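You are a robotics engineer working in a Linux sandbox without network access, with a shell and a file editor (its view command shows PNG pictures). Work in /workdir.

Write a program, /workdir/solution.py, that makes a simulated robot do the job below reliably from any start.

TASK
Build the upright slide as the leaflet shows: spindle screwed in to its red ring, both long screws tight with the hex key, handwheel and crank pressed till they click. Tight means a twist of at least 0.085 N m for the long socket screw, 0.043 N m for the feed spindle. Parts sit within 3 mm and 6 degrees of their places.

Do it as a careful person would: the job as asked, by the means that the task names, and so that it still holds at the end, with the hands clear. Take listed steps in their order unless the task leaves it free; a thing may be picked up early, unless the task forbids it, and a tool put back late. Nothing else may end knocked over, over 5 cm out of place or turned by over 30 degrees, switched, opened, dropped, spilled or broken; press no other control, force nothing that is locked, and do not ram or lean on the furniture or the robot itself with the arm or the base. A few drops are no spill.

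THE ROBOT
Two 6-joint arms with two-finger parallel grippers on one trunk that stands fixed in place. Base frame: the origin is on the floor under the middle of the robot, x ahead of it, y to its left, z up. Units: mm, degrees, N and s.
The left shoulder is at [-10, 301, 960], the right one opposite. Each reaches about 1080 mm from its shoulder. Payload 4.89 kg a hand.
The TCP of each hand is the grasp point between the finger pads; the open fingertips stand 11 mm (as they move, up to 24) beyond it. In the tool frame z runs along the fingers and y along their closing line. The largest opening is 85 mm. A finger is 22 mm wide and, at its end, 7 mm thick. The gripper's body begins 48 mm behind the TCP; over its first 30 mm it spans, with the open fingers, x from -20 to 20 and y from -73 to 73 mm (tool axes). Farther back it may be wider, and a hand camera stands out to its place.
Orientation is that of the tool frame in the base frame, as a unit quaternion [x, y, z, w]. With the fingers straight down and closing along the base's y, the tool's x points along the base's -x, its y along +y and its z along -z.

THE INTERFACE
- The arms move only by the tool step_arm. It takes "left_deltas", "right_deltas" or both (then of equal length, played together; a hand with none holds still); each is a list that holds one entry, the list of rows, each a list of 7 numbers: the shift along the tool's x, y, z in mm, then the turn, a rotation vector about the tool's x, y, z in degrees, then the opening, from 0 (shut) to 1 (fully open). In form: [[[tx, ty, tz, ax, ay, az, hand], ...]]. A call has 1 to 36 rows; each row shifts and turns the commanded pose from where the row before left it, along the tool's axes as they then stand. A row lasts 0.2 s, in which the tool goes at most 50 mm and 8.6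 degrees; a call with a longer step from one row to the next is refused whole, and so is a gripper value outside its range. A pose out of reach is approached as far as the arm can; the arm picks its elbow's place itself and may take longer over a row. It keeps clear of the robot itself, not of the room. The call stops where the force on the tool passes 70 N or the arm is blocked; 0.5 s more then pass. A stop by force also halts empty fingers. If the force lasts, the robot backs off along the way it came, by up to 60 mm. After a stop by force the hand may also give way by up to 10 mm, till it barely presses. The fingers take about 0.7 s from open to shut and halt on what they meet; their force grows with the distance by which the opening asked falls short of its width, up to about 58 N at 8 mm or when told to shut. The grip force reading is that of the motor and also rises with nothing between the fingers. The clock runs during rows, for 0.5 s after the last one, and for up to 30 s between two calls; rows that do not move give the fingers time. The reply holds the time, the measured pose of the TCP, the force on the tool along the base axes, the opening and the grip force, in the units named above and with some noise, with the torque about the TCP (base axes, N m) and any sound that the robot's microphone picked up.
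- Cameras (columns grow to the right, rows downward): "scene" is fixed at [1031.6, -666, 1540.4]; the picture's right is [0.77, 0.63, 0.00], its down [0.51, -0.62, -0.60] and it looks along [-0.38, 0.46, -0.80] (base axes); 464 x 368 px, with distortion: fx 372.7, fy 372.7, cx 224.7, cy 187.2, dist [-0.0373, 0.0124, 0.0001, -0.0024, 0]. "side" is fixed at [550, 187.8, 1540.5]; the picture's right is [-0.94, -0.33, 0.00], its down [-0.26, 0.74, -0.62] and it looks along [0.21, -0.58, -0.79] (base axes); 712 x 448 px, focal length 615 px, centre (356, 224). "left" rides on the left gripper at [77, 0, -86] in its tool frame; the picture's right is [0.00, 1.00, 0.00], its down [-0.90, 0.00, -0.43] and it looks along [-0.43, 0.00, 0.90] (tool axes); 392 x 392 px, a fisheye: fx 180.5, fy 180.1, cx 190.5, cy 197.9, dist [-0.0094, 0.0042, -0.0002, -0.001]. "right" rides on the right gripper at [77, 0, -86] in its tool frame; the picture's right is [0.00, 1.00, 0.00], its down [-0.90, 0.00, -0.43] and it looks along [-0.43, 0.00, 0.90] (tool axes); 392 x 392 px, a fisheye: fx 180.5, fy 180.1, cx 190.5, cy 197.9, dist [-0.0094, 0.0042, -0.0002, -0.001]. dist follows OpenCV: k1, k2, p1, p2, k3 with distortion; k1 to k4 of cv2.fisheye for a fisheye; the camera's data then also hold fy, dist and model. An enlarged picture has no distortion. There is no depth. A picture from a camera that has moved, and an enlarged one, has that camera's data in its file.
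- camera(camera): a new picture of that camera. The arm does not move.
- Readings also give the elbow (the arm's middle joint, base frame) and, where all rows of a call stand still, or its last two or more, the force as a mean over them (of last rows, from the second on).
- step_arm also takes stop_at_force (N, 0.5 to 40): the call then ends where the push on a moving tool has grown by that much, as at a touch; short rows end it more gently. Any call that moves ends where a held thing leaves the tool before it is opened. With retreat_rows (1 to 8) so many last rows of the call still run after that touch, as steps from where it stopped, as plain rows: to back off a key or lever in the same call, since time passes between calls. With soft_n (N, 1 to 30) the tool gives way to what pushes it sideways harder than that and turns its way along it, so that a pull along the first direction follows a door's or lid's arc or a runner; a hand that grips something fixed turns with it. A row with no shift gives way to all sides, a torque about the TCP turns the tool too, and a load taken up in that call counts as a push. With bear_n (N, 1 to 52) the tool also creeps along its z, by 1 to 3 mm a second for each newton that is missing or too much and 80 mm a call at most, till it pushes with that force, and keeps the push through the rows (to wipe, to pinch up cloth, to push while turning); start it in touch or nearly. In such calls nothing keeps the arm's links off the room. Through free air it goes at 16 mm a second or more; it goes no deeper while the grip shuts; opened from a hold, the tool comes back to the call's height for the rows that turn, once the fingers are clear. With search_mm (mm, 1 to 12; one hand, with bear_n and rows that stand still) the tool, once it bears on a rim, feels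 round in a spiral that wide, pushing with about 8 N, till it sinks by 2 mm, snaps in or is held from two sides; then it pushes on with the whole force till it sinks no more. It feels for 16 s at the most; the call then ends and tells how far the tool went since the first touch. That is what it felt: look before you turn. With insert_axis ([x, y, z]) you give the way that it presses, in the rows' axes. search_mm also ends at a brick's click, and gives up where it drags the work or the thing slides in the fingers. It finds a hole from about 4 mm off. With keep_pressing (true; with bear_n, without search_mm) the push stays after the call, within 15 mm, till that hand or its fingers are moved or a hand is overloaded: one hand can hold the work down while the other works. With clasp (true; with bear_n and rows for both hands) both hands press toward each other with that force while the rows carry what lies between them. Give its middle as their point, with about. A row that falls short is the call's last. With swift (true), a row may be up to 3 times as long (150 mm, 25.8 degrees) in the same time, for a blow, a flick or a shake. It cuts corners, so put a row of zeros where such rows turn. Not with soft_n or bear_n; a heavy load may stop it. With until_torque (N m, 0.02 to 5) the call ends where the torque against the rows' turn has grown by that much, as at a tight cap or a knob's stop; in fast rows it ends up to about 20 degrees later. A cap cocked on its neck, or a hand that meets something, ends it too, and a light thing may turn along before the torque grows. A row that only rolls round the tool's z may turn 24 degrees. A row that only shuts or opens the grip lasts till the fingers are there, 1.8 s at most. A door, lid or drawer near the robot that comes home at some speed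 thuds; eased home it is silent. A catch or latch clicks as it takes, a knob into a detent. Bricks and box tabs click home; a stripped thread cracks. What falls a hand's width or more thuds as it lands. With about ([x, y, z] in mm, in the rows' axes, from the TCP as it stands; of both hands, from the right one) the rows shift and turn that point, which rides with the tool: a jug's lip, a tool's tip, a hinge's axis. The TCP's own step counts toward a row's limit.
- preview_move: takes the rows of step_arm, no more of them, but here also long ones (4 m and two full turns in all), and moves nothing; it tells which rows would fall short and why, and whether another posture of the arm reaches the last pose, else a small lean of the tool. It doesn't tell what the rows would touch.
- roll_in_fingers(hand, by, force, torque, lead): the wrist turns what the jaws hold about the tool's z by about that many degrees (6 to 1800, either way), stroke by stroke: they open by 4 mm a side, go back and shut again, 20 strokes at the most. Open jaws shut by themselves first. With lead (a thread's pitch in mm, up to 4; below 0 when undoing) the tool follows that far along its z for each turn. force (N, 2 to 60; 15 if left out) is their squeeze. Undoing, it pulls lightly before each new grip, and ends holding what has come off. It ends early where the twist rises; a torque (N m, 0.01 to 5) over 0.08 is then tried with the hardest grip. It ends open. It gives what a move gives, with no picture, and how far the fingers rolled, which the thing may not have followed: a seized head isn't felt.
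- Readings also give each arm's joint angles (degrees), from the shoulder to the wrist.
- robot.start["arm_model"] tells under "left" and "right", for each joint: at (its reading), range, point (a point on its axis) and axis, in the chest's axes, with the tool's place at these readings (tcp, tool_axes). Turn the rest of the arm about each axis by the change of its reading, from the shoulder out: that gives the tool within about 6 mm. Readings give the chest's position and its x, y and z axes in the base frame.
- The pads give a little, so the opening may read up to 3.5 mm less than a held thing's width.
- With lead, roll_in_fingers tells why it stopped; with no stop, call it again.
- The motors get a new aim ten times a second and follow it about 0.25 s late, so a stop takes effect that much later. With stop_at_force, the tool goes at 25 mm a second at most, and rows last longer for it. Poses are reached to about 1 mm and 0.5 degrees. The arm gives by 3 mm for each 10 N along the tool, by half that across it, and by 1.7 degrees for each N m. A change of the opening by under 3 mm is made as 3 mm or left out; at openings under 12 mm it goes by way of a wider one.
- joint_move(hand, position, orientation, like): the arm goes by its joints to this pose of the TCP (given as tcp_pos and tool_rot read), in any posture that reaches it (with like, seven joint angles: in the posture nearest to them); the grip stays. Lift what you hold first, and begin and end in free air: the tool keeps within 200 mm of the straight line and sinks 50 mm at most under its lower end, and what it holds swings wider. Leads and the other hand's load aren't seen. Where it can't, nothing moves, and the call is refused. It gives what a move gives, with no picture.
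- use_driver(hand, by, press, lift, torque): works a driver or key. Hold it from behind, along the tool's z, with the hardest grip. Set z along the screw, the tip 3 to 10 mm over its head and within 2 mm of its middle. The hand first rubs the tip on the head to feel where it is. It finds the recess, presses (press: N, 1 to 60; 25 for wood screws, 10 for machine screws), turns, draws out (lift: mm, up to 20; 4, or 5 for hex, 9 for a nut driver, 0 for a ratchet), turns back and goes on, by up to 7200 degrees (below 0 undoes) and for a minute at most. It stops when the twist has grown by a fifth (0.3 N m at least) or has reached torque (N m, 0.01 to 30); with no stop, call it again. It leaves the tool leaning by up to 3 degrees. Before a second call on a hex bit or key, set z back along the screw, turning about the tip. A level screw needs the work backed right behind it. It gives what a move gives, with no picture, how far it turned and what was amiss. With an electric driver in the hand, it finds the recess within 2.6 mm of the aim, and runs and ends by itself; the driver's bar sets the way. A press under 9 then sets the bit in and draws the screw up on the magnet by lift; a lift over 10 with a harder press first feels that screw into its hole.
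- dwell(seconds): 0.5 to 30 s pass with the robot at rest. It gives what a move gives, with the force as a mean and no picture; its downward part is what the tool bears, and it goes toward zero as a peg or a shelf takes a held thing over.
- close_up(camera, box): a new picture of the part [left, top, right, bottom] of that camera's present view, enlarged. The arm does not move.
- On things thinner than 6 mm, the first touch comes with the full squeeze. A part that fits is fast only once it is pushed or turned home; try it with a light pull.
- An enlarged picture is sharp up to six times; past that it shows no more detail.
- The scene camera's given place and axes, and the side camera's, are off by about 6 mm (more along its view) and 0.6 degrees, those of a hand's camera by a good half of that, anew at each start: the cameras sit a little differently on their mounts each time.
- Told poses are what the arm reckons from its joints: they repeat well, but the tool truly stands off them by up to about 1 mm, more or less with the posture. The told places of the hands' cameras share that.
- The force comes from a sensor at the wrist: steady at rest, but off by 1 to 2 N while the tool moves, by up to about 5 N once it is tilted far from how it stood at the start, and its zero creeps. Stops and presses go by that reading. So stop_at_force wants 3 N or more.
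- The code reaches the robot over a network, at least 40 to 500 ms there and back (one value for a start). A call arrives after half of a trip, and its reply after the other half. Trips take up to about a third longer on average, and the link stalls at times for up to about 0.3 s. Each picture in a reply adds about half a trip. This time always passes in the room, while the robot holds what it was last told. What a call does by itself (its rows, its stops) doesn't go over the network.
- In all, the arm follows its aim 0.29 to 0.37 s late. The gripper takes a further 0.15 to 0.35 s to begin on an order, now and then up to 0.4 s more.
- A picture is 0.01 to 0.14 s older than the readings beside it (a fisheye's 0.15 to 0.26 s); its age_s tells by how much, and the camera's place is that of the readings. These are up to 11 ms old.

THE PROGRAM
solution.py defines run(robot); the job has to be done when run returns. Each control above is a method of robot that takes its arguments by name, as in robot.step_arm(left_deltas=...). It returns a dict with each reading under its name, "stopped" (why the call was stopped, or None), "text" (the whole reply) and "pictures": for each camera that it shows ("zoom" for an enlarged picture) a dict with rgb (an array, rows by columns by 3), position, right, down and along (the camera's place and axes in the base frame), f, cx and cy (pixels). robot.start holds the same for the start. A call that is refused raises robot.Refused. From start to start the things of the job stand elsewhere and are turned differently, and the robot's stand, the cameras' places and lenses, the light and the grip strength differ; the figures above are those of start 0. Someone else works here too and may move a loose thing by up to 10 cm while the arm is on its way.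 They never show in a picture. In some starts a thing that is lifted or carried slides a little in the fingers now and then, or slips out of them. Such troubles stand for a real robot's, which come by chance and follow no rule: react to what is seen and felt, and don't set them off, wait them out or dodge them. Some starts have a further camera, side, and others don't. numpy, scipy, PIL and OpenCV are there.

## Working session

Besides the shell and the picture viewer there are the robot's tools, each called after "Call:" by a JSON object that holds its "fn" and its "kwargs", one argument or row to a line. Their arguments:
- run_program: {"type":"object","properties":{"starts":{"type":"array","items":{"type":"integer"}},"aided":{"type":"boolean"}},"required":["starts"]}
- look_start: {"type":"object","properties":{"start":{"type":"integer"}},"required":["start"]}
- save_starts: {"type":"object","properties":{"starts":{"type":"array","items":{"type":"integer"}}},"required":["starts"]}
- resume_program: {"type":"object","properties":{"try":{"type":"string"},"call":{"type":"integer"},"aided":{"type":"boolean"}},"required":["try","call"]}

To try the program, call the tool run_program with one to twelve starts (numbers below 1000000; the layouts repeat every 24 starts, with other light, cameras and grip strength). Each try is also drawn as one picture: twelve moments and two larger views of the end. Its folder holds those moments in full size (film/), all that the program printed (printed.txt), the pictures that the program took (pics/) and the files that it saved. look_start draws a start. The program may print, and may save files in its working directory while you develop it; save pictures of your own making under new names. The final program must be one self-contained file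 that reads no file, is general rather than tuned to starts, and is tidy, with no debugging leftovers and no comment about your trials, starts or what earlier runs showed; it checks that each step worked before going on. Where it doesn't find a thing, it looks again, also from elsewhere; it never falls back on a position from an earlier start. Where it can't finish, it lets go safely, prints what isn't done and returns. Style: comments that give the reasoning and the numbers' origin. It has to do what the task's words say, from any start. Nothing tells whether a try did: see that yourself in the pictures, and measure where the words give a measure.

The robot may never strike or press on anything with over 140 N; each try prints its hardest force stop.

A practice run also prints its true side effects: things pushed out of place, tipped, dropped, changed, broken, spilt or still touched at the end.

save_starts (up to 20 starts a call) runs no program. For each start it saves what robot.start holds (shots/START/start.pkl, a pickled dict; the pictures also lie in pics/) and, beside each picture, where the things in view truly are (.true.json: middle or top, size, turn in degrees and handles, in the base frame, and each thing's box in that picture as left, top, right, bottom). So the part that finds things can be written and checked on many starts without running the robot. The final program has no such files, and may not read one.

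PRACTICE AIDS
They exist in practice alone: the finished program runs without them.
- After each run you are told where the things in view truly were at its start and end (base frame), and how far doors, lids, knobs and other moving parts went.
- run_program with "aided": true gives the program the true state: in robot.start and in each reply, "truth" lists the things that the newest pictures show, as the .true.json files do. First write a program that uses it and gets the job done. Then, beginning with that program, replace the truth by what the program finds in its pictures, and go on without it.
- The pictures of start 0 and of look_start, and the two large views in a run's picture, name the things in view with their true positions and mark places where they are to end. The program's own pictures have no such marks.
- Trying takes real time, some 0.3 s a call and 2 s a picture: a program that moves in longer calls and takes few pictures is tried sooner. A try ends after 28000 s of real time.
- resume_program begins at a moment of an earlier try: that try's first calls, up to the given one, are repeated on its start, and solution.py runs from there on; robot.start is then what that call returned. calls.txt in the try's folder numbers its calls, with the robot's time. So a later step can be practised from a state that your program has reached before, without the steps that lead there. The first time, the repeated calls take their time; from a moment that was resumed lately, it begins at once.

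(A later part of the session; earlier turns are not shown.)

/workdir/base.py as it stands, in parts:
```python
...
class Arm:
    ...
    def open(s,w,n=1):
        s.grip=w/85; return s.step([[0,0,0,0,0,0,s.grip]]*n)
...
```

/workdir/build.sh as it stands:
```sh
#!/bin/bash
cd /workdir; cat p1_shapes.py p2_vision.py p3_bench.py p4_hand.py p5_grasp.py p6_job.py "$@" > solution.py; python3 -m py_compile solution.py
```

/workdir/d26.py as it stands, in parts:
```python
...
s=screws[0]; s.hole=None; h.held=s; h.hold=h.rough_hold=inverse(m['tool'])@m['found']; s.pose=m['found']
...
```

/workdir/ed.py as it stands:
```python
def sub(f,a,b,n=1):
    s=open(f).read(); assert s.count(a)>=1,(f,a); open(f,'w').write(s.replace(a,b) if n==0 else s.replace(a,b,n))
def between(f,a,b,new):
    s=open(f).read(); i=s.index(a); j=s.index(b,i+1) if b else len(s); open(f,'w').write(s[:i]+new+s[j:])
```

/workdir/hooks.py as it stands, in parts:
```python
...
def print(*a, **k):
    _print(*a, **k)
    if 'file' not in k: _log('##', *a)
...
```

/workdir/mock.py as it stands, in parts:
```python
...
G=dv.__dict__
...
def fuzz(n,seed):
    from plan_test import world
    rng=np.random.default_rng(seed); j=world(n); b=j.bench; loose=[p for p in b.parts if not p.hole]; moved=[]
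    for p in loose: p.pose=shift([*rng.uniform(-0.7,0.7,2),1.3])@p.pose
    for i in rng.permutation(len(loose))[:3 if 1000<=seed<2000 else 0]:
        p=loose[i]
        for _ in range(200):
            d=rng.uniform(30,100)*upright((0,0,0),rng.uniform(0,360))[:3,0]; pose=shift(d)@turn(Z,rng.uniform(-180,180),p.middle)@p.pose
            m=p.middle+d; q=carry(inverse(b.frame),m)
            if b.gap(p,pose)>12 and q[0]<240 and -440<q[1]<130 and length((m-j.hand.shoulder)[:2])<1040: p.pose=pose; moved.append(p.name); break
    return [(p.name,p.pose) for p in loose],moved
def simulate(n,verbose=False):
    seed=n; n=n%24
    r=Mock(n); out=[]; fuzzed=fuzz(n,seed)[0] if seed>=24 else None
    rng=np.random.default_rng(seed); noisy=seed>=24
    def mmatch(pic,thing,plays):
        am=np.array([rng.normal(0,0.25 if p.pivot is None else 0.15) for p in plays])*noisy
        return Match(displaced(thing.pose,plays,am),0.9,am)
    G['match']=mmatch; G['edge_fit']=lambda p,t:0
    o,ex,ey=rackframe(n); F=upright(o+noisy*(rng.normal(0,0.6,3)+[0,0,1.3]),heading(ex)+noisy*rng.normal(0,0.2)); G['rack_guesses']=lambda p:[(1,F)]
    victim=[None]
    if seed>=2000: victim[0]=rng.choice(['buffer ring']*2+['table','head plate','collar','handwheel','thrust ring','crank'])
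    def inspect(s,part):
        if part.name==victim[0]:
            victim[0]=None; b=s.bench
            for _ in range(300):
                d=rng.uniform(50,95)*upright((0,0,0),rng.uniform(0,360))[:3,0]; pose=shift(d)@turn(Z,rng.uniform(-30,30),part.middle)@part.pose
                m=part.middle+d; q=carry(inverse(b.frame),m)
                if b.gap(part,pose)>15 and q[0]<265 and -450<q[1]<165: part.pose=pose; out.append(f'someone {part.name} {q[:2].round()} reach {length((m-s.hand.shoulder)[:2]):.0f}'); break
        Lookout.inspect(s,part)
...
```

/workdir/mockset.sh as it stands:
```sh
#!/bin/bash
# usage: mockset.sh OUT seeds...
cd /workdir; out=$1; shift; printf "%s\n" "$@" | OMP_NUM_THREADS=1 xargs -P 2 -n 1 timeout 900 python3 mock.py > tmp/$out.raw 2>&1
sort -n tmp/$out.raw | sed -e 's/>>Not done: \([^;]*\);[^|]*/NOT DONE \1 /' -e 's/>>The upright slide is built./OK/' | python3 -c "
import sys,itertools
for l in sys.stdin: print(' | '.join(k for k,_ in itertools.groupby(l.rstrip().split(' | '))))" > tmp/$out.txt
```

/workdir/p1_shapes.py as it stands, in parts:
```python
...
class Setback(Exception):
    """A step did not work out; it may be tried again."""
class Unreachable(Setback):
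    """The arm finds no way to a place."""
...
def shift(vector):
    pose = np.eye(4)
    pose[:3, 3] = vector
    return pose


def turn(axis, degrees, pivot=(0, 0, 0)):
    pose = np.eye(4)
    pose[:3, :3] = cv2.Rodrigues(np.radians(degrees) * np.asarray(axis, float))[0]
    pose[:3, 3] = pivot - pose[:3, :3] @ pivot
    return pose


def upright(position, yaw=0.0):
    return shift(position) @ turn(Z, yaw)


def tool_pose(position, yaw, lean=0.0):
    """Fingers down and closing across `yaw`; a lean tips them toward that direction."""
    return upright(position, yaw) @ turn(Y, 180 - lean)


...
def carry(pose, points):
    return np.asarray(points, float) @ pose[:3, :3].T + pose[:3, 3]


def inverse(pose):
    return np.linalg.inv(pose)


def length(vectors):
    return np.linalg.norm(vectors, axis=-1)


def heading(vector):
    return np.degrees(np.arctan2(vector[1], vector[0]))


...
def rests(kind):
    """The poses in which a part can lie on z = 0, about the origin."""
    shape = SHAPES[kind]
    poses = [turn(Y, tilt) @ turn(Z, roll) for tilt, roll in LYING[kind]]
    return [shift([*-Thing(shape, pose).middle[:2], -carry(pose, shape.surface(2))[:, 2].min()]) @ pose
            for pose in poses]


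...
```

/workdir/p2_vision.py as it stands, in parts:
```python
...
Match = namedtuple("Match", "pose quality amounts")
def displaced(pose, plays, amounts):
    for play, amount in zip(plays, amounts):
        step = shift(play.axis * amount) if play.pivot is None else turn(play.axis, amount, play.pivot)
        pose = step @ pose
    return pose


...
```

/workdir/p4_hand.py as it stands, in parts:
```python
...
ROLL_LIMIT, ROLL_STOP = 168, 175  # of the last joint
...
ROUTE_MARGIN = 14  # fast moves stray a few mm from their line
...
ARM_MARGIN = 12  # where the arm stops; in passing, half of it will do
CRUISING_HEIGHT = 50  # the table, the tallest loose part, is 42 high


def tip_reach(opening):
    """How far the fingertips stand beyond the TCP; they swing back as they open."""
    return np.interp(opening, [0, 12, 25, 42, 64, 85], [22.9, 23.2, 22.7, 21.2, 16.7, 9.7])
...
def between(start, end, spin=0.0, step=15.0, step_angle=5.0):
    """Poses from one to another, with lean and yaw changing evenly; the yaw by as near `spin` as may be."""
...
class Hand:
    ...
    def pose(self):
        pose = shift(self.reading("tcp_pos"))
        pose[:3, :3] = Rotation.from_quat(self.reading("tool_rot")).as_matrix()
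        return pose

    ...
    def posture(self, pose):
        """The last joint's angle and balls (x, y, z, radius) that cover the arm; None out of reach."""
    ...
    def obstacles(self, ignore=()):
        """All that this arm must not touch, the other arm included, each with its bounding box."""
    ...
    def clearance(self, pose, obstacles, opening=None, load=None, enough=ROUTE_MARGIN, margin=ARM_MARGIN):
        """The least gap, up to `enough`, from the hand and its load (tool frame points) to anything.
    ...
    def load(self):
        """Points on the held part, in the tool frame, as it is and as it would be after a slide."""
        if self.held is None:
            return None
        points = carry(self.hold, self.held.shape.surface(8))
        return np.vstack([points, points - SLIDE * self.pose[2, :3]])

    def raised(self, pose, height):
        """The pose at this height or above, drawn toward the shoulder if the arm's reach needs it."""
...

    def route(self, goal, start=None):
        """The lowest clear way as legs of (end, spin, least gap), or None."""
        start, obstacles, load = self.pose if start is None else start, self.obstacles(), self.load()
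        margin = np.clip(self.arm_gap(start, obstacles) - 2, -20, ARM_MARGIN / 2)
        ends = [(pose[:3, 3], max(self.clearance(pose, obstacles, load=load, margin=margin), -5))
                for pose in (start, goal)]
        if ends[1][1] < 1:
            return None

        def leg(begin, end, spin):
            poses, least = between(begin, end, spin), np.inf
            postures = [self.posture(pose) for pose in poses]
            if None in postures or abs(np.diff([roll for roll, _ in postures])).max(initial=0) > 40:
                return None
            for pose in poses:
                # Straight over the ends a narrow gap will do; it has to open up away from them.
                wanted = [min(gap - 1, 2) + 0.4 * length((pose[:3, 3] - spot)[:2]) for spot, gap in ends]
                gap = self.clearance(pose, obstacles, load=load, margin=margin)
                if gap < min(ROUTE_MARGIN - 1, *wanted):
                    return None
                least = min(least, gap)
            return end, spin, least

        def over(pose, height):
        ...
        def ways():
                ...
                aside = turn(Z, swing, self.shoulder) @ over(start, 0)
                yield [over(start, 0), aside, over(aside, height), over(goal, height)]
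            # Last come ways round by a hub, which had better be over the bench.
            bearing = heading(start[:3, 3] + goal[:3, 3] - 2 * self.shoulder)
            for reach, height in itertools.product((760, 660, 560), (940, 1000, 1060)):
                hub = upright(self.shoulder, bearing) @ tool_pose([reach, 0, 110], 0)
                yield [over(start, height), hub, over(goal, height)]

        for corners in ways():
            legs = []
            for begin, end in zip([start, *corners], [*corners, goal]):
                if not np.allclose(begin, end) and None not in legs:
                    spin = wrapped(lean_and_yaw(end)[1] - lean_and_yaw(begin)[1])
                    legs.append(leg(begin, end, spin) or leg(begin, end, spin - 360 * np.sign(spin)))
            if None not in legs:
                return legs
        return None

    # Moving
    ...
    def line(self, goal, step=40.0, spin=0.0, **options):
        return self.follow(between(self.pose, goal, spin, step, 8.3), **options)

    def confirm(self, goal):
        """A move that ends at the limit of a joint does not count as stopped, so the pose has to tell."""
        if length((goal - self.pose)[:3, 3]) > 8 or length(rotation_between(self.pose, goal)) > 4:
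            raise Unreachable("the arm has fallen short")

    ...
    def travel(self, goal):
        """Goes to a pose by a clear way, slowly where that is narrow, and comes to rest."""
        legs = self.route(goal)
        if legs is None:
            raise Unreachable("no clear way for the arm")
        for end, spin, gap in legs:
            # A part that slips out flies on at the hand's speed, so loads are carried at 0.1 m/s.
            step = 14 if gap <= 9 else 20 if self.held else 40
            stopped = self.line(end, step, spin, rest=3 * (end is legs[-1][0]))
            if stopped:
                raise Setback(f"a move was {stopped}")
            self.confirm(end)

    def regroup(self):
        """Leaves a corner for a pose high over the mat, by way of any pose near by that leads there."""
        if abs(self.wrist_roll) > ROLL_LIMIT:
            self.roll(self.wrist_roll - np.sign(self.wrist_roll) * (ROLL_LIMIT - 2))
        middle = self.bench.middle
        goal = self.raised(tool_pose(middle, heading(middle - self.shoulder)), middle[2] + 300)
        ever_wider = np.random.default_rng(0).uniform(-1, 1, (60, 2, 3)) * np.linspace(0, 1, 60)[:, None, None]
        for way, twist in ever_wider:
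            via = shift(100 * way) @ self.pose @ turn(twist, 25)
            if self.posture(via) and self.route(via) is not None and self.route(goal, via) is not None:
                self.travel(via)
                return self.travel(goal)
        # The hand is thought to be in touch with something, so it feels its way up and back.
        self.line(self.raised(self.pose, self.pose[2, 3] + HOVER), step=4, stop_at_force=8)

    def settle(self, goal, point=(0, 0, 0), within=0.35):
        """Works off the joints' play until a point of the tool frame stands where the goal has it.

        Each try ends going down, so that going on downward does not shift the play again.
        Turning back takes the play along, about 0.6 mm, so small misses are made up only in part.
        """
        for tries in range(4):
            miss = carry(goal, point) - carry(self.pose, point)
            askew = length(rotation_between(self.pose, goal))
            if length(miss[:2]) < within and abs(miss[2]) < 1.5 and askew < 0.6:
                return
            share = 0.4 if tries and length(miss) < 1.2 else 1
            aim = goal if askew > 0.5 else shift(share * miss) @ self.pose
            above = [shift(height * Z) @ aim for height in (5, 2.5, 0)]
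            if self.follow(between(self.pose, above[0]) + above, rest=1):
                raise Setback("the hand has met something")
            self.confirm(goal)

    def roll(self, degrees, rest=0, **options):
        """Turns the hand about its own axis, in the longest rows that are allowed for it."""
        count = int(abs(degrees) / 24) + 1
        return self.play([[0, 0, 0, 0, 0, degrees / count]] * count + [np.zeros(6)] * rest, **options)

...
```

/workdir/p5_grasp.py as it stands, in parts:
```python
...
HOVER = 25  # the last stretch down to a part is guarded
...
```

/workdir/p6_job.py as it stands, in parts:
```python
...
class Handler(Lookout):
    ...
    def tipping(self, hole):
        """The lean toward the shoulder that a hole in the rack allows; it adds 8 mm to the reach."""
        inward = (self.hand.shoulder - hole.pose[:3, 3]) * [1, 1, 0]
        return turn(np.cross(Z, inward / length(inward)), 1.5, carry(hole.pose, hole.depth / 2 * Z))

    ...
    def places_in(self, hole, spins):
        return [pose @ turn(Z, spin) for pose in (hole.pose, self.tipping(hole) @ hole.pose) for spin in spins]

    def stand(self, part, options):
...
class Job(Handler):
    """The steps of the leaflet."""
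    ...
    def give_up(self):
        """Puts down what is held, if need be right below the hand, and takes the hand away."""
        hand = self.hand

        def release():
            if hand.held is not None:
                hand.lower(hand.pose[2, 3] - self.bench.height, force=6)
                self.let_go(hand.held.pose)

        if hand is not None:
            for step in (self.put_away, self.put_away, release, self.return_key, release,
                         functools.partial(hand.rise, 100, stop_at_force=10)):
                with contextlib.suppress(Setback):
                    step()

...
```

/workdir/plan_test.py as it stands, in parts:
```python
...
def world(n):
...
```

```bash
cd /workdir; cat > e30.py <<'E'
from ed import *
f='p4_hand.py'
sub(f,'''CRUISING_HEIGHT = 50  # the table, the tallest loose part, is 42 high
''','''CRUISING_HEIGHT = 50  # the table, the tallest loose part, is 42 high
NARROW_WAY = 0.3  # of the margin is all that a slow move needs; plans keep the rest in reserve
# A straight stretch of a way: its end, its spin, its least gap and the most by which that is too small.
Leg = namedtuple("Leg", "end spin gap lack")
''')
sub(f,'''    def route(self, goal, start=None):
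        """The lowest clear way as legs of (end, spin, least gap), or None."""
''','''    def route(self, goal, start=None, share=1.0):
        """The legs of the lowest clear way, else of the widest that keeps a share of the margin; or None."""
''')
sub(f,'''            poses, least = between(begin, end, spin), np.inf
''','''            poses, least, lack = between(begin, end, spin), np.inf, 0
''')
sub(f,'''                wanted = [min(gap - 1, 2) + 0.4 * length((pose[:3, 3] - spot)[:2]) for spot, gap in ends]
                gap = self.clearance(pose, obstacles, load=load, margin=margin)
                if gap < min(ROUTE_MARGIN - 1, *wanted):
                    return None
                least = min(least, gap)
            return end, spin, least
''','''                funnels = [min(gap - 1, 2) + 0.4 * length((pose[:3, 3] - spot)[:2]) for spot, gap in ends]
                wanted = min(ROUTE_MARGIN - 1, *funnels)
                gap = self.clearance(pose, obstacles, load=load, margin=margin)
                if gap < wanted - (1 - share) * max(wanted - 2, 0):
                    return None
                least, lack = min(least, gap), max(lack, wanted - gap)
            return Leg(end, spin, least, lack)
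''')
sub(f,'''        for corners in ways():
            legs = []
''','''        best, least_lack = None, np.inf
        for corners in ways():
            legs = []
''')
sub(f,'''            if None not in legs:
                return legs
        return None
''','''            lack = np.inf if None in legs else max((leg.lack for leg in legs), default=0)
            if lack < least_lack:
                best, least_lack = legs, lack
            if lack == 0:
                break
        return best

    def detour(self, goal):
        """The legs of a way by some pose near by, for where there is no plain one; or None."""
        widths = np.linspace(0.1, 1, 60)[:, None, None]
        for way, twist in widths * np.random.default_rng(0).uniform(-1, 1, (60, 2, 3)):
            via = shift(100 * way) @ self.pose @ turn(twist, 25)
            onward = self.posture(via) and self.route(goal, via, NARROW_WAY)
            first = onward and self.route(via, share=NARROW_WAY)
            if first and min(first[-1].gap, onward[0].gap) > NARROW_WAY * ROUTE_MARGIN or \\
                    first and self.clearance(via, self.obstacles(), load=self.load()) > 5:
                return first + onward
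        return None
''')
sub(f,'''            if first and min(first[-1].gap, onward[0].gap) > NARROW_WAY * ROUTE_MARGIN or \\
                    first and self.clearance(via, self.obstacles(), load=self.load()) > 5:
                return first + onward
''','''            if first:
                return first + onward
''')
sub(f,'''        widths = np.linspace(0.1, 1, 60)[:, None, None]
''','''        obstacles, load, widths = self.obstacles(), self.load(), np.linspace(0.1, 1, 60)[:, None, None]
''')
sub(f,'''            onward = self.posture(via) and self.route(goal, via, NARROW_WAY)
''','''            is_clear = self.clearance(via, obstacles, load=load) > ROUTE_MARGIN / 2
            onward = is_clear and self.route(goal, via, NARROW_WAY)
''')
sub(f,'''        legs = self.route(goal)
        if legs is None:
            raise Unreachable("no clear way for the arm")
        for end, spin, gap in legs:
            # A part that slips out flies on at the hand's speed, so loads are carried at 0.1 m/s.
            step = 14 if gap <= 9 else 20 if self.held else 40
            stopped = self.line(end, step, spin, rest=3 * (end is legs[-1][0]))
            if stopped:
                raise Setback(f"a move was {stopped}")
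            self.confirm(end)
''','''        legs = self.route(goal, share=NARROW_WAY)
        legs = self.detour(goal) if legs is None else legs
        if legs is None:
            raise Unreachable("no clear way for the arm")
        for leg in legs:
            # A part that slips out flies on at the hand's speed, so loads are carried at 0.1 m/s.
            step = 8 if leg.lack > 2 else 14 if leg.gap <= 9 else 20 if self.held else 40
            stopped = self.line(leg.end, step, leg.spin, rest=3 * (leg is legs[-1]))
            if stopped:
                raise Setback(f"a move was {stopped}")
            self.confirm(leg.end)
''')
between(f,'    def regroup(self):','    def settle(','''    def regroup(self):
        """Leaves a corner for a pose high over the mat."""
        if abs(self.wrist_roll) > ROLL_LIMIT:
            self.roll(self.wrist_roll - np.sign(self.wrist_roll) * (ROLL_LIMIT - 2))
        middle = self.bench.middle
        try:
            self.travel(self.raised(tool_pose(middle, heading(middle - self.shoulder)), middle[2] + 300))
        except Unreachable:
            # The hand is thought to be in touch with something, so it feels its way up and back.
            self.line(self.raised(self.pose, self.pose[2, 3] + HOVER), step=4, stop_at_force=8)

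''')
f='p6_job.py'
sub(f,'''            for step in (self.put_away, self.put_away, release, self.return_key, release,
''','''            for step in (self.put_away, hand.regroup, self.put_away, release, self.return_key, release,
''')
sub(f,'''        return [pose @ turn(Z, spin) for pose in (hole.pose, self.tipping(hole) @ hole.pose) for spin in spins]
''','''        straight_or_tipped = hole.pose, self.tipping(hole) @ hole.pose
        return [pose @ turn(Z, spin) for pose in straight_or_tipped for spin in spins]
''')
E
python3 e30.py && ./build.sh && sed -n '/def route/,/# Moving/p' p4_hand.py; cat >> d26.py <<'E'
t=time.time(); r=h.route(goal,share=NARROW_WAY); print([(l.end[:3,3],l.spin,l.gap,l.lack) for l in r],time.time()-t)
t=time.time(); r=h.detour(goal); print([(l.end[:3,3],l.spin,l.gap,l.lack) for l in r],time.time()-t)
E
python3 d26.py | tail -2
```

```text
    def route(self, goal, start=None, share=1.0):
        """The legs of the lowest clear way, else of the widest that keeps a share of the margin; or None."""
        start, obstacles, load = self.pose if start is None else start, self.obstacles(), self.load()
        margin = np.clip(self.arm_gap(start, obstacles) - 2, -20, ARM_MARGIN / 2)
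        ends = [(pose[:3, 3], max(self.clearance(pose, obstacles, load=load, margin=margin), -5))
                for pose in (start, goal)]
        if ends[1][1] < 1:
            return None

        def leg(begin, end, spin):
            poses, least, lack = between(begin, end, spin), np.inf, 0
            postures = [self.posture(pose) for pose in poses]
            if None in postures or abs(np.diff([roll for roll, _ in postures])).max(initial=0) > 40:
                return None
            for pose in poses:
                # Straight over the ends a narrow gap will do; it has to open up away from them.
                funnels = [min(gap - 1, 2) + 0.4 * length((pose[:3, 3] - spot)[:2]) for spot, gap in ends]
                wanted = min(ROUTE_MARGIN - 1, *funnels)
                gap = self.clearance(pose, obstacles, load=load, margin=margin)
                if gap < wanted - (1 - share) * max(wanted - 2, 0):
                    return None
                least, lack = min(least, gap), max(lack, wanted - gap)
            return Leg(end, spin, least, lack)

        def over(pose, height):
            # Loose parts may have been moved, so all but short ways pass over the tallest of them.
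            points = np.vstack([gripper(round(self.width))[1], *[load] * (load is not None)])
            lacking = self.bench.height + CRUISING_HEIGHT - carry(pose, points)[:, 2].min()
            is_far = length((goal - start)[:2, 3]) > 25
            return self.raised(pose, max(height, pose[2, 3] + lacking * is_far))

        def ways():
            heights = np.arange(min(start[2, 3], goal[2, 3], 1090), 1100, 25)
            yield from ([over(start, height), over(goal, height)] for height in heights)
            # Far out, the arm can rise only by drawing in, and may first have to swing clear.
            for height, swing in itertools.product(heights[::-2], (8, -8)):
                aside = turn(Z, swing, self.shoulder) @ over(start, 0)
                yield [over(start, 0), aside, over(aside, height), over(goal, height)]
            # Last come ways round by a hub, which had better be over the bench.
            bearing = heading(start[:3, 3] + goal[:3, 3] - 2 * self.shoulder)
            for reach, height in itertools.product((760, 660, 560), (940, 1000, 1060)):
                hub = upright(self.shoulder, bearing) @ tool_pose([reach, 0, 110], 0)
                yield [over(start, height), hub, over(goal, height)]

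        best, least_lack = None, np.inf
        for corners in ways():
            legs = []
            for begin, end in zip([start, *corners], [*corners, goal]):
                if not np.allclose(begin, end) and None not in legs:
                    spin = wrapped(lean_and_yaw(end)[1] - lean_and_yaw(begin)[1])
                    legs.append(leg(begin, end, spin) or leg(begin, end, spin - 360 * np.sign(spin)))
            lack = np.inf if None in legs else max((leg.lack for leg in legs), default=0)
            if lack < least_lack:
                best, least_lack = legs, lack
            if lack == 0:
                break
        return best

    def detour(self, goal):
        """The legs of a way by some pose near by, for where there is no plain one; or None."""
        obstacles, load, widths = self.obstacles(), self.load(), np.linspace(0.1, 1, 60)[:, None, None]
        for way, twist in widths * np.random.default_rng(0).uniform(-1, 1, (60, 2, 3)):
            via = shift(100 * way) @ self.pose @ turn(twist, 25)
            is_clear = self.clearance(via, obstacles, load=load) > ROUTE_MARGIN / 2
            onward = is_clear and self.route(goal, via, NARROW_WAY)
            first = onward and self.route(via, share=NARROW_WAY)
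            if first:
                return first + onward
        return None

    # Moving
[(array([ 913. , -196.6,  944. ]), np.float64(8.0), np.float64(11.168125905789479), np.float64(1.8318740942105212)), (array([ 866.6, -208.8, 1094. ]), np.float64(0.0), 14, 0), (array([ 870.2, -262.1, 1094. ]), np.float64(-8.225610835260824), 14, 0), (array([ 893.7, -257.5, 1020.1]), np.float64(0.0), np.float64(10.000563398484815), 0)] 0.5265939235687256
[(array([ 938.5, -322.1,  934.8]), np.float64(-2.062815357970834), 14, 0), (array([ 938.5, -322.1,  936. ]), np.float64(0.0), 14, 0), (array([ 916.4, -200.8,  936. ]), np.float64(8.0), 14, 0), (array([ 877.6, -210.7, 1084.8]), np.float64(0.0), 14, 0), (array([ 878. , -260.6, 1084.8]), np.float64(-6.16279547728999), 14, 0), (array([ 893.7, -257.5, 1020.1]), np.float64(0.0), np.float64(10.000563398484815), 0)] 0.19518518447875977
```

```bash
cd /workdir; cat > d27.py <<'E'
from plan_test import *
import collections
D=collections.defaultdict(list); fr=[]
for n in range(24):
    j=world(n); b=j.bench
    fr.append((n,j.hand.name,b.frame[:2,3].round(),round(heading(b.frame[:3,0]))))
    for p in b.parts:
        if not p.hole:
            q=carry(inverse(b.frame),p.middle)
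            D[p.name].append([q[0],q[1],length((p.middle-j.hand.shoulder)[:2]),b.gap(p,p.pose,80),length(p.middle[:2])])
for k,v in D.items():
    v=np.array(v); print(k,len(v),'min',v.min(0),'max',v.max(0),'med',np.median(v,0))
print(fr)
E
python3 d27.py
```

```text
crank 24 min [ -72. -209.  564.   -3.  640.] max [ 242.  137. 1011.   66. 1035.] med [102. -30. 792.  27. 834.]
collar 24 min [ -78. -418.  569.   -6.  643.] max [ 260.   33. 1016.   55. 1059.] med [  74. -174.  766.   39.  894.]
head plate 24 min [ -32. -420.  593.   22.  724.] max [ 217. -123.  906.   80. 1093.] med [  24. -315.  705.   40.  892.]
buffer ring 48 min [ -65. -352.  401.    8.  622.] max [ 264.  143. 1028.   80. 1073.] med [ 50. -72. 762.  29. 822.]
foot 24 min [  -1. -389.  659.   16.  786.] max [ 195.  -76.  897.   80. 1016.] med [ 140. -169.  783.   35.  908.]
handwheel 24 min [ -41. -397.  496.   15.  694.] max [ 222.  -59.  887.   80. 1050.] med [  94. -267.  742.   42.  903.]
table 24 min [ -55. -258.  494.    5.  638.] max [ 230.  127. 1059.   54. 1016.] med [  12. -118.  708.   28.  782.]
thrust ring 24 min [ -62. -352.  526.   14.  671.] max [ 269.  134.  976.   67. 1049.] med [133. -72. 834.  32. 873.]
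[(0, 'right', array([ 685., -190.]), 0), (1, 'right', array([735., -90.]), 0), (2, 'right', array([ 735., -140.]), 0), (3, 'right', array([ 685., -140.]), 0), (4, 'right', array([735., -90.]), 0), (5, 'right', array([ 685., -140.]), 0), (6, 'right', array([ 735., -140.]), 0), (7, 'right', array([ 735., -140.]), 0), (8, 'right', array([785., -90.]), 0), (9, 'right', array([ 785., -190.]), 0), (10, 'left', array([513., 456.]), 45), (11, 'right', array([785., -90.]), 0), (12, 'right', array([785., -90.]), 0), (13, 'right', array([ 685., -140.]), 0), (14, 'right', array([ 685., -140.]), 0), (15, 'right', array([ 785., -140.]), 0), (16, 'right', array([ 685., -190.]), 0), (17, 'right', array([685., -90.]), 0), (18, 'right', array([785., -90.]), 0), (19, 'right', array([685., -90.]), 0), (20, 'left', array([513., 456.]), 45), (21, 'right', array([ 735., -190.]), 0), (22, 'right', array([685., -90.]), 0), (23, 'right', array([685., -90.]), 0)]
```

```bash
cd /workdir; python3 - <<'E'
from ed import *
f='mock.py'
sub(f,'''    return [(p.name,p.pose) for p in loose],moved
''','''    if seed>=3000:
        for p in loose: p.pose=shift(-500*Z)@p.pose
        for p in sorted(loose,key=lambda p:-np.prod(p.shape.high-p.shape.low)):
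            big=p.name in('foot','head plate','handwheel')
            for _ in range(3000):
                m=carry(b.frame,[rng.uniform(-5 if p.name=='foot' else -70,225 if big else 265),rng.uniform(-420,-60 if big else 140),0])
                pose=upright(m+1.3*Z,rng.uniform(-180,180))@rests(p.name)[0]
                if b.gap(p,pose)>(20 if big else 10) and 620<length(m[:2])<(1020 if p.name in('foot','table') else 1075) and length((m-j.hand.shoulder)[:2])<(900 if big else 1030): p.pose=pose; break
            else: raise SystemExit(f'{seed} no layout')
    return [(p.name,p.pose) for p in loose],moved
''')
sub(f,'''        am=np.array([rng.normal(0,0.25 if p.pivot is None else 0.15) for p in plays])*noisy
''','''        am=np.array([rng.normal(0,0.3 if p.pivot is None else 1.2 if thing.hole and p.axis[2]==0 else 0.2) for p in plays])*noisy
        if thing.hole and noisy: return Match(displaced(thing.hole.pose@turn(Z,heading((inverse(thing.hole.pose)@thing.pose)[:3,0])),plays,am),0.9,am)
''')
sub(f,"    if seed>=2000: victim","    if 2000<=seed<3000 or seed>=3000 and rng.random()<0.3: victim")
E
nohup ./mockset.sh big1 $(seq 24 95) $(seq 3000 3071) > /dev/null 2>&1 &
sleep 570; wc -l tmp/big1.raw; grep -v "built" tmp/big1.raw | cut -c1-500
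```

```text
42 tmp/big1.raw
```

```bash
cd /workdir; sleep 575; wc -l tmp/big1.raw; grep -v "built" tmp/big1.raw | cut -c1-700; grep "setback" tmp/big1.raw | cut -c1-300
```

```text
86 tmp/big1.raw
36 | L12 | move foot 0 | move buffer ring 25 | stand key [ 119. -374.    0.] | move thrust ring 25 | move head plate 15 | >>  setback: the key has turned in the fingers | >>The upright slide is built. | 583 calls 119 pics 1470s cpu 39
80 | L8 | move buffer ring 35 | move table 35 | >>  setback: the key has turned in the fingers | >>  setback: the key has turned in the fingers | >>  setback: the key has turned in the fingers | >>  setback: the key has turned in the fingers | >>  setback: no clear way for the arm | >>The upright sl
83 | L11 | move foot 0 | move collar 25 | move buffer ring 25 | move head plate 0 | >>  setback: the key has turned in the fingers | >>The upright slide is built. | 543 calls 109 pics 1351s cpu 25
84 | L12 | move foot 0 | move buffer ring 25 | stand key [ 121. -373.    1.] | move thrust ring 25 | move head plate 15 | >>  setback: the key has turned in the fingers | >>The upright slide is built. | 582 calls 119 pics 1452s cpu 39
3001 | L1 | move buffer ring 25 | >>  setback: no place from which to look | move head plate 35 | someone collar [  -6. -141.] reach 695 | >>The upright slide is built. | 464 calls 98 pics 1199s cpu 28
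3008 | L8 | move foot 0 | move table 15 | move thrust ring 15 | >>  setback: the key has turned in the fingers | someone collar [ 128. -390.] reach 858 | move collar 15 | >>The upright slide is built. | 539 calls 109 pics 1367s cpu 23
3012 | L12 | >>  setback: the key has turned in the fingers | move handwheel 15 | move crank 0 | >>The upright slide is built. | 495 calls 105 pics 1269s cpu 22
3011 | L11 | move foot 0 | move thrust ring 25 | move buffer ring 15 | >>  setback: the key has turned in the fingers | >>  setback: the key has turned in the fingers | stand key [-3. 68.  4.] | move collar 15 | >>The upright slide is built. | 615 calls 126 pics 1490s cpu 51
```

```bash
cd /workdir; sleep 575; wc -l tmp/big1.raw; grep -v "built" tmp/big1.raw | cut -c1-700
```

```text
124 tmp/big1.raw
3036 | L12 | someone buffer ring [241. 132.] reach 1069 | >>  setback: the buffer ring is out of reach | >>  setback: the buffer ring is out of reach | >>  setback: the buffer ring is out of reach | >>  setback: the buffer ring is out of reach | >>  setback: the buffer ring is out of reach | >>  setback: the buffer ring is out of reach | >>  setback: the buffer ring is out of reach | >>  setback: the buffer ring is out of reach | >>  setback: the buffer ring is out of reach | >>  setback: the buffer ring is out of reach | >>  setback: the buffer ring is out of reach | >>  setback: the buffer ring is out of reach | >>Not done: fitting a buffer ring; fitting a buffer ring; fitting the table; s
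3045 | L21 | move buffer ring 15 | move head plate 15 | move crank 15 | move crank 0 | move crank 0 | move crank 0 | >>  setback: no way to take hold of the crank | move crank 0 | move crank 0 | move crank 0 | move crank 0 | >>  setback: no way to take hold of the crank | move crank 0 | move crank 0 | move crank 0 | move crank 0 | >>  setback: no way to take hold of the crank | move crank 0 | move crank 0 | move crank 0 | move crank 0 | >>  setback: no way to take hold of the crank | move crank 0 | move crank 0 | move crank 0 | move crank 0 | >>  setback: no way to take hold of the crank | move crank 0 | move crank 0 | move crank 0 | move crank 0 | >>  setback: no way to take hold of the cra
3051 | L3 | >>  setback: the foot is out of reach | >>  setback: the foot is out of reach | >>  setback: the foot is out of reach | >>  setback: the foot is out of reach | >>  setback: the foot is out of reach | >>  setback: the foot is out of reach | >>  setback: the foot is out of reach | >>  setback: the foot is out of reach | >>  setback: the foot is out of reach | >>  setback: the foot is out of reach | >>  setback: the foot is out of reach | >>  setback: the foot is out of reach | >>Not done: setting out the foot; laying the parts out; fitting a column; fitting a column; fitting a buffer ring; fitting a buffer ring; fitting the table; screwing the spindle in; fitting the thrust ring; f
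```

```bash
cd /workdir; grep -n -E "key|setback" runs/055_start252/log.txt | cut -c1-230 | grep -v "seat key" | head -50; grep -h "inspect key" runs/05[145]*/log.txt | sed -e 's/.*inspect key//' | awk '{print}' | sort | uniq | head -70
```

```text
172:[ 659.5|267]   match39 inspect key q0.98 [0.02 0.03 0.21] [875.37 -21.82 745.56] 
175:[ 680.0|275] pick ('key', '[875.99 -21.88 839.76] z[ 0.34  0.   -0.94] yaw 0', 82, 'w', 67.5, 'hold', '[32.51  0.   88.14] z[-0.34  0.   -0.94] yaw -90') cpu 0.1
178:[ 687.8|280]   match41 hold key q0.93 [-0.01 -0.15 -0.01 -0.57  0.34  0.1 ] [ 938.17 -438.2   778.57] 
185:[ 706.3|289] stand ('key', array([ 905.69, -463.47,  793.96])) cpu 1.4
196:[ 754.5|314]   match45 inspect key q0.99 [-0.74  1.67  0.23] [ 905.65 -463.24  741.56] 
199:[ 774.7|322] pick ('key', '[ 906.08 -466.26  835.71] z[ 0.05 -0.31 -0.95] yaw -81', 82, 'w', 67.5, 'hold', '[32.6   0.   89.11] z[-0.34 -0.01 -0.94] yaw -90') cpu 0.1
202:[ 783.3|327]   match47 hold key q0.92 [-0.31 -0.    0.48 -1.21 -0.04  2.38] [954.4    2.42 760.46] 
210:[ 803.3|338] stand ('key', array([874.78, -21.4 , 797.96])) cpu 1.3
252:[ 925.8|405] ##   setback: the head plate has turned in the fingers
254:[ 926.3|406] ##   setback: the head plate left the fingers
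316:[1114.0|504]   match74 inspect key q0.99 [-0.54  0.32  2.9 ] [873.97 -21.31 745.58] 
319:[1128.5|510] pick ('key', '[878.93 -21.83 838.49] z[ 0.12  0.   -0.99] yaw -1', 82, 'w', 68.0, 'hold', '[16.24  0.   92.02] z[-0.17  0.   -0.98] yaw -90') cpu 0.0
324:[1142.0|517]   match77 hold key q0.94 [ 0.11  0.01 -0.04 -1.87 -0.17  5.38] [ 715.92 -321.16  830.23] 
328:[1150.0|521]   match79 hold key q0.93 [ 0.08 -0.    0.03 -2.28 -0.25  3.9 ] [968.38   6.64 791.82] 
336:[1173.0|534] stand ('key', array([875.36, -21.71, 797.96])) cpu 1.0
337:[1173.0|534] ##   setback: the key has turned in the fingers
339:[1176.7|536]   match81 inspect key q0.99 [-0.48  0.05  0.13] [875.33 -21.7  745.56] 
342:[1196.7|543] pick ('key', '[875.53 -21.77 836.92] z[-0.  0. -1.] yaw 180', 82, 'w', 67.5, 'hold', '[ 0.47 -0.   92.14] z[-0.  0. -1.] yaw 90') cpu 0.1
347:[1216.4|551]   match84 hold key q0.93 [-0.08  0.3  -0.01 -0.07  0.13  0.08] [ 704.77 -316.3   854.67] 
396:[1350.4|619]   match97 hold key q0.95 [ 0.31 -0.08 -0.02 -0.03 -0.09  7.83] [ 761.83 -313.17  827.34] 
402:[1364.7|627]   match100 hold key q0.94 [ 0.09  0.06 -0.07 -0.2   0.1  13.51] [806.02 -17.56 820.47] 
410:[1387.2|639] stand ('key', array([874.25, -21.75, 797.94])) cpu 1.1
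412:[1389.3|641]   match102 inspect key q0.98 [-0.05  2.39  0.66] [875.3  -20.49 745.58] 
415:[1401.8|647] pick ('key', '[874.19 -25.34 836.81] z[ 0.01  0.05 -1.  ] yaw 180', 82, 'w', 67.5, 'hold', '[-0.77 -0.   92.05] z[ 0. -0. -1.] yaw 90') cpu 0.0
420:[1424.9|656]   match105 hold key q0.93 [-0.06 -0.42  0.21 -0.    0.3   0.11] [ 759.87 -313.62  835.75] 
465:[1535.9|713]   match116 hold key q0.93 [-0.17 -0.05  0.2   0.02 -0.1   3.38] [819.59  27.9  762.07] 
473:[1559.4|726] stand ('key', array([875.14, -21.59, 797.96])) cpu 1.1
474:[1559.4|726] attempt ('=======', 'return_key', [], True) cpu 1.1
499:[1622.5|760] ##   setback: the handwheel has turned in the fingers
501:[1627.8|761] ##   setback: the handwheel left the fingers
 q0.24 [0.06 2.81 1.66] [774.36 -71.67 744.96] 
 q0.97 [ 0.08  0.25 -0.27] [ 775.85 -121.67  744.77] 
 q0.97 [ 0.08 -0.01 -0.26] [ 776.24 -122.46  744.77] 
 q0.97 [ 0.24 -0.33  0.16] [775.17 -72.09 744.28] 
 q0.97 [-0.14  1.27 -0.13] [876.21 -71.94 744.55] 
 q0.97 [-0.17  0.12 -0.17] [876.6  -72.05 745.24] 
 q0.97 [-0.23  0.1  -0.05] [ 775.97 -121.86  745.02] 
 q0.98 [ 0.09  0.47 -0.13] [ 825.81 -121.21  744.96] 
 q0.98 [ 0.35 -0.49  2.48] [775.23 -71.46 745.36] 
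 q0.98 [-0.05  0.07  0.33] [ 748.84 -419.72  741.24] 
 q0.98 [-0.05  2.39  0.66] [875.3  -20.49 745.58] 
 q0.98 [-0.09 -0.22 -0.01] [776.17 -72.17 744.84] 
 q0.98 [-0.09 -0.23 -0.16] [825.68 -22.3  744.64] 
 q0.98 [-0.12 -0.06 -0.41] [ 826.68 -122.33  744.96] 
 q0.98 [-0.17  0.14  0.3 ] [775.08 -71.8  744.94] 
 q0.98 [-0.23  0.03 -0.15] [775.8  -72.1  744.94] 
 q0.98 [-0.24  0.22 -0.15] [528.92 568.47 745.49] 
 q0.98 [-0.25  0.19  0.16] [528.89 569.04 744.98] 
 q0.98 [-0.26  0.1  -0.3 ] [ 825.77 -121.88  744.94] 
 q0.98 [-0.29  0.06 -0.02] [528.93 568.4  744.67] 
 q0.98 [-0.31 -0.04 -0.06] [ 825.95 -122.41  744.94] 
 q0.98 [-0.37 -0.12 -0.06] [ 875.92 -121.87  745.  ] 
 q0.98 [-0.41  0.21  0.24] [528.53 568.16 744.88] 
 q0.98 [-0.53  0.41  0.06] [775.61 -21.85 744.52] 
 q0.98 [0.02 0.03 0.21] [875.37 -21.82 745.56] 
 q0.98 [0.06 0.06 0.12] [ 825.52 -122.24  744.98] 
 q0.99 [ 0.09  0.31 -0.09] [775.74 -71.4  744.84] 
 q0.99 [ 0.52 -0.97 -0.18] [ 825.56 -122.26  744.98] 
 q0.99 [-0.02 -0.14 -0.06] [776.17 -72.13 745.35] 
 q0.99 [-0.06 -0.22 -0.12] [826.45 -23.   743.65] 
 q0.99 [-0.06 -0.25 -0.2 ] [ 876.21 -122.16  744.78] 
 q0.99 [-0.07  1.85 -0.51] [875.32 -21.08 744.56] 
 q0.99 [-0.08 -1.55  1.14] [ 825.5  -121.98  744.97] 
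 q0.99 [-0.09 -1.5  -0.42] [ 825.32 -121.75  744.85] 
 q0.99 [-0.11  0.05 -0.12] [876.06 -22.03 745.14] 
 q0.99 [-0.12  1.15 -0.08] [775.8  -71.88 744.28] 
 q0.99 [-0.13  0.09 -0.36] [876.16 -21.75 744.86] 
 q0.99 [-0.15 -0.07 -0.07] [775.5  -21.31 743.46] 
 q0.99 [-0.15 -1.84  1.34] [774.83 -72.46 744.95] 
 q0.99 [-0.16  0.26 -0.12] [776.03 -22.28 745.14] 
 q0.99 [-0.18  1.58  0.16] [875.92 -20.88 745.16] 
 q0.99 [-0.19  0.15 -0.19] [826.02 -72.13 744.89] 
 q0.99 [-0.2  -0.07 -0.19] [776.02 -71.75 745.36] 
 q0.99 [-0.21  0.05  0.28] [ 825.34 -121.73  744.94] 
 q0.99 [-0.22  0.16 -0.13] [776.13 -22.44 744.52] 
 q0.99 [-0.23  0.17 -0.04] [826.04 -71.91 745.14] 
 q0.99 [-0.23 -0.03 -0.05] [ 825.75 -121.75  744.96] 
 q0.99 [-0.25  1.05 -0.25] [876.27 -21.37 744.15] 
 q0.99 [-0.25  1.13 -0.15] [875.6  -21.45 744.55] 
 q0.99 [-0.25 -0.06  0.35] [825.56 -71.76 745.14] 
 q0.99 [-0.27 -0.14 -0.12] [776.15 -22.14 744.85] 
 q0.99 [-0.27 -0.4  -0.25] [ 826.17 -122.36  744.84] 
 q0.99 [-0.28  0.15 -0.24] [ 842.99 -225.25  740.55] 
 q0.99 [-0.32  0.14 -0.12] [825.81 -22.12 744.64] 
 q0.99 [-0.33  2.83 -1.19] [826.17 -70.75 745.17] 
 q0.99 [-0.34  0.39  0.1 ] [875.57 -21.41 745.25] 
 q0.99 [-0.38  0.01 -0.17] [825.95 -72.22 745.08] 
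 q0.99 [-0.41  2.39  1.49] [774.81 -71.08 744.96] 
 q0.99 [-0.47  1.34 -1.91] [875.75 -71.7  744.56] 
 q0.99 [-0.48  0.05  0.13] [875.33 -21.7  745.56] 
 q0.99 [-0.5  -0.02  0.36] [528.81 568.13 744.88] 
 q0.99 [-0.54  0.32  2.9 ] [873.97 -21.31 745.58] 
 q0.99 [-0.56 -1.42  1.39] [775.37 -71.83 745.36] 
 q0.99 [-0.68  0.32  0.21] [ 825.36 -121.08  744.84] 
 q0.99 [-0.72  0.42 -0.14] [ 825.63 -121.4   744.96] 
 q0.99 [-0.74  1.67  0.23] [ 905.65 -463.24  741.56] 
 q0.99 [0.03 0.11 0.13] [ 746.94 -420.1   740.54] 
 q0.99 [0.07 3.09 1.35] [875.41 -70.92 745.26] 
 q1.00 [ 0.01 -1.01  2.95] [ 824.41 -122.04  744.97] 
 q1.00 [-0.01  0.39  0.28] [775.07 -71.35 744.28] 
```

```bash
cd /workdir; cat moved.py; python3 moved.py runs/05[145]* 2>&1 | tail -30; sleep 400; wc -l tmp/big1.raw; grep -v "built" tmp/big1.raw | cut -c1-200
```

```text
import glob,re,ast,numpy as np
for f in sorted(glob.glob('runs/0[2-9]*/log.txt')):
    L=open(f).read().split('\n')
    if any('@@' in l for l in L): continue
    sv=[(i,ast.literal_eval(l[l.index('[(') : l.rindex(']')+1])) for i,l in enumerate(L) if '] survey [(' in l]
    for (i,a),(j,b) in zip(sv,sv[1:]):
        why=[l for l in L[i:j] if '##' in l]
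        if any('left the' in w or 'turned in' in w for w in why[-2:]): continue
        m=re.search(r'the (.*) is not where',why[-1]) if why else None
        if not m: continue
        k=m.group(1); A=[np.array(p) for n,p in a if n==k]; B=[np.array(p) for n,p in b if n==k]
        if not A or not B: continue
        q=max(B,key=lambda q:min(np.linalg.norm(q-p) for p in A)); p=min(A,key=lambda p:np.linalg.norm(q-p))
        print(f[5:18],k,p[:2],q[:2],round(np.linalg.norm(q-p)),'at',L[j][:8],[w[27:60] for w in why[-2:-1]])
030_start75/l table [ 710. -263.] [ 643. -311.] 82 at [ 334.6| []
030_start84/l buffer ring [ 751. -158.] [ 834. -187.] 88 at [ 424.8| ['the fingers did not close on the ']
038_start117/ table [ 929. -390.] [ 879. -447.] 76 at [ 456.6| ['the fingers did not close on the ']
040_start144/ head plate [ 703. -364.] [ 653. -367.] 50 at [ 638.2| []
040_start146/ table [ 769. -399.] [ 711. -461.] 85 at [ 437.1| ['the fingers did not close on the ']
040_start149/ buffer ring [ 810. -459.] [ 780. -414.] 54 at [ 281.6| ['the fingers did not close on the ']
040_start150/ buffer ring [797.  -5.] [729. -12.] 68 at [ 293.5| ['the fingers did not close on the ']
040_start151/ collar [ 930. -427.] [ 924. -488.] 61 at [1125.8| ['the fingers did not close on the ']
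040_start152/ buffer ring [977.  43.] [1036.   72.] 66 at [ 283.9| ['the fingers did not close on the ']
040_start156/ head plate [ 930. -459.] [ 854. -496.] 85 at [1077.6| ['the fingers met something above t']
040_start163/ head plate [ 759. -501.] [ 729. -553.] 60 at [ 668.3| ['the fingers did not close on the ']
041_start185/ head plate [ 654. -431.] [ 647. -504.] 73 at [ 707.4| ['the fingers did not close on the ']
041_start190/ handwheel [ 764. -338.] [ 706. -403.] 87 at [1332.8| []
043_start190/ buffer ring [668.  30.] [747.  33.] 79 at [ 367.4| ['the fingers did not close on the ']
051_start220/ collar [ 900. -131.] [ 819. -138.] 81 at [1203.2| []
051_start221/ thrust ring [954. -94.] [1002.  -25.] 84 at [ 617.7| ['the fingers did not close on the ']
051_start225/ table [ 852. -359.] [ 795. -287.] 92 at [ 205.4| ['the fingers did not close on the ']
054_start231/ head plate [ 959. -523.] [ 744. -523.] 215 at [ 933.6| ['the fingers did not close on the ']
054_start232/ buffer ring [ 885. -248.] [ 935. -325.] 92 at [ 317.6| ['the fingers did not close on the ']
054_start236/ buffer ring [804. 265.] [790. 194.] 72 at [ 267.9| ['the fingers did not close on the ']
055_start251/ collar [1045. -170.] [1003.  -98.] 83 at [ 191.1| []
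055_start260/ table [635. 384.] [668. 458.] 81 at [ 363.2| ['the fingers did not close on the ']
144 tmp/big1.raw
3036 | L12 | someone buffer ring [241. 132.] reach 1069 | >>  setback: the buffer ring is out of reach | >>  setback: the buffer ring is out of reach | >>  setback: the buffer ring is out of reach | >
3045 | L21 | move buffer ring 15 | move head plate 15 | move crank 15 | move crank 0 | move crank 0 | move crank 0 | >>  setback: no way to take hold of the crank | move crank 0 | move crank 0 | move 
3051 | L3 | >>  setback: the foot is out of reach | >>  setback: the foot is out of reach | >>  setback: the foot is out of reach | >>  setback: the foot is out of reach | >>  setback: the foot is out
```

```bash
cd /workdir; grep -E "##|pick \('buffer|relocate" runs/040_start152/log.txt | cut -c1-250 | head -20; cat > d28.py <<'E'
import mock,sys
from mock import *
seed=int(sys.argv[1])
old=Job.attempt
def att(s,step):
    G['ATTEMPTS']=2
    r=old(s,step)
    if not r:
        b=s.bench
        for p in b.parts: sys.stdout.write(f"{p.name} {carry(inverse(b.frame),p.middle).round()} base {p.middle.round()} reach {length((p.middle-s.hand.shoulder)[:2]):.0f} yaw {heading(p.pose[:3,0]):.0f} {p in s.built}\n")
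        sys.stdout.write(f"leaflet {b.fixtures[-1].corners()[:4].round().tolist()}\n")
        G['JOB']=s; raise KeyError
    return r
Job.attempt=att
try: simulate(seed)
except KeyError: pass
j=G['JOB']; h=j.hand; b=j.bench
exec(open('tmp/after.py').read())
E
echo "" > tmp/after.py; (python3 d28.py 3051 > tmp/a.txt 2>&1 &) ; python3 d28.py 3036; sleep 5; cat tmp/a.txt
```

```text
[ 232.3|117] relocate RAISED the fingers did not close on the buffer ring
[ 232.3|117] ##   setback: the fingers did not close on the buffer ring
[ 241.7|121] ##   setback: the buffer ring is not where it was
[ 305.2|160] pick ('buffer ring', '[ 912.73 -390.6   765.08] z[-0.  0. -1.] yaw 120', 38, 'w', 23.7, 'hold', '[-0.01  0.   24.05] z[-0. -0. -1.] yaw 120') cpu 0.0
[ 346.4|180] relocate RAISED the buffer ring is out of reach
[ 346.4|180] ##   setback: the buffer ring is out of reach
[ 354.0|182] relocate RAISED the buffer ring is out of reach
[ 354.0|182] ##   setback: the buffer ring is out of reach
[ 361.6|184] relocate RAISED the buffer ring is out of reach
[ 361.6|184] ##   setback: the buffer ring is out of reach
[ 369.0|186] relocate RAISED the buffer ring is out of reach
[ 369.0|186] ##   setback: the buffer ring is out of reach
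[ 376.3|188] relocate RAISED the buffer ring is out of reach
[ 376.3|188] ##   setback: the buffer ring is out of reach
[ 383.6|190] relocate RAISED the buffer ring is out of reach
[ 383.6|190] ##   setback: the buffer ring is out of reach
[ 391.6|191] ## Not done: fitting a buffer ring; fitting the table; starting the spindle; screwing the spindle in; fitting the thrust ring; fitting the head plate; putting a screw in; putting a screw in; tightening a screw; tightening a screw; puttin
column [  71. -189.   62.] base [ 855. -280.  803.] reach 807 yaw -41 True
column [  26. -204.   62.] base [ 810. -295.  803.] reach 760 yaw 109 True
spindle [90.  0. 46.] base [873. -91. 788.] reach 877 yaw 90 False
screw [-3. 68. 66.] base [780. -23. 807.] reach 822 yaw 90 False
screw [33. 68. 66.] base [816. -23. 807.] reach 854 yaw 90 False
key [91. 68. 56.] base [874. -23. 798.] reach 906 yaw 90 False
foot [  49. -197.   11.] base [ 833. -288.  752.] reach 784 yaw -161 True
table [155. -73.  21.] base [ 939. -164.  762.] reach 915 yaw 130 False
handwheel [  66. -101.    8.] base [ 850. -191.  749.] reach 822 yaw -146 False
head plate [ 133. -372.    8.] base [ 918. -462.  749.] reach 859 yaw -16 False
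collar [ -40. -309.    6.] base [ 744. -400.  747.] reach 684 yaw 49 False
crank [ 179. -241.    6.] base [ 963. -331.  748.] reach 907 yaw -101 False
buffer ring [241. 132.   4.] base [1024.   41.  745.] reach 1069 yaw -18 False
buffer ring [ 141. -322.    4.] base [ 925. -413.  745.] reach 865 yaw -174 False
thrust ring [ -26. -400.    4.] base [ 758. -492.  745.] reach 702 yaw -78 False
leaflet [[1012.0, -442.0, 744.0], [1162.0, -482.0, 1046.0], [1130.0, 2.0, 744.0], [1280.0, -37.0, 1046.0]]
column [ 0.  0. 54.] base [ 686. -141.  796.] reach 685 yaw 90 False
column [45.  0. 54.] base [ 731. -141.  796.] reach 726 yaw 90 False
spindle [90.  0. 46.] base [ 776. -142.  789.] reach 768 yaw 90 False
screw [-3. 68. 66.] base [683. -73. 808.] reach 713 yaw 90 False
screw [33. 68. 66.] base [719. -73. 808.] reach 745 yaw 90 False
key [91. 68. 56.] base [777. -74. 799.] reach 796 yaw 90 False
foot [ 113. -411.   10.] base [ 796. -553.  752.] reach 748 yaw -29 False
table [  26. -150.   20.] base [ 710. -291.  762.] reach 663 yaw 73 False
handwheel [ 132. -186.    7.] base [ 816. -328.  749.] reach 762 yaw -109 False
head plate [ 171. -325.    7.] base [ 854. -468.  749.] reach 796 yaw -95 False
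collar [-60. -33.   5.] base [ 625. -174.  747.] reach 616 yaw 60 False
crank [ 238. -302.    5.] base [ 921. -445.  748.] reach 862 yaw -135 False
buffer ring [ 215. -367.    3.] base [ 898. -509.  745.] reach 843 yaw -172 False
buffer ring [ 20. 140.   3.] base [707.  -2. 745.] reach 770 yaw -144 False
thrust ring [ 48. -36.   3.] base [ 734. -177.  745.] reach 716 yaw -130 False
leaflet [[1038.0, -608.0, 745.0], [1189.0, -576.0, 1047.0], [945.0, -157.0, 745.0], [1096.0, -126.0, 1047.0]]
```

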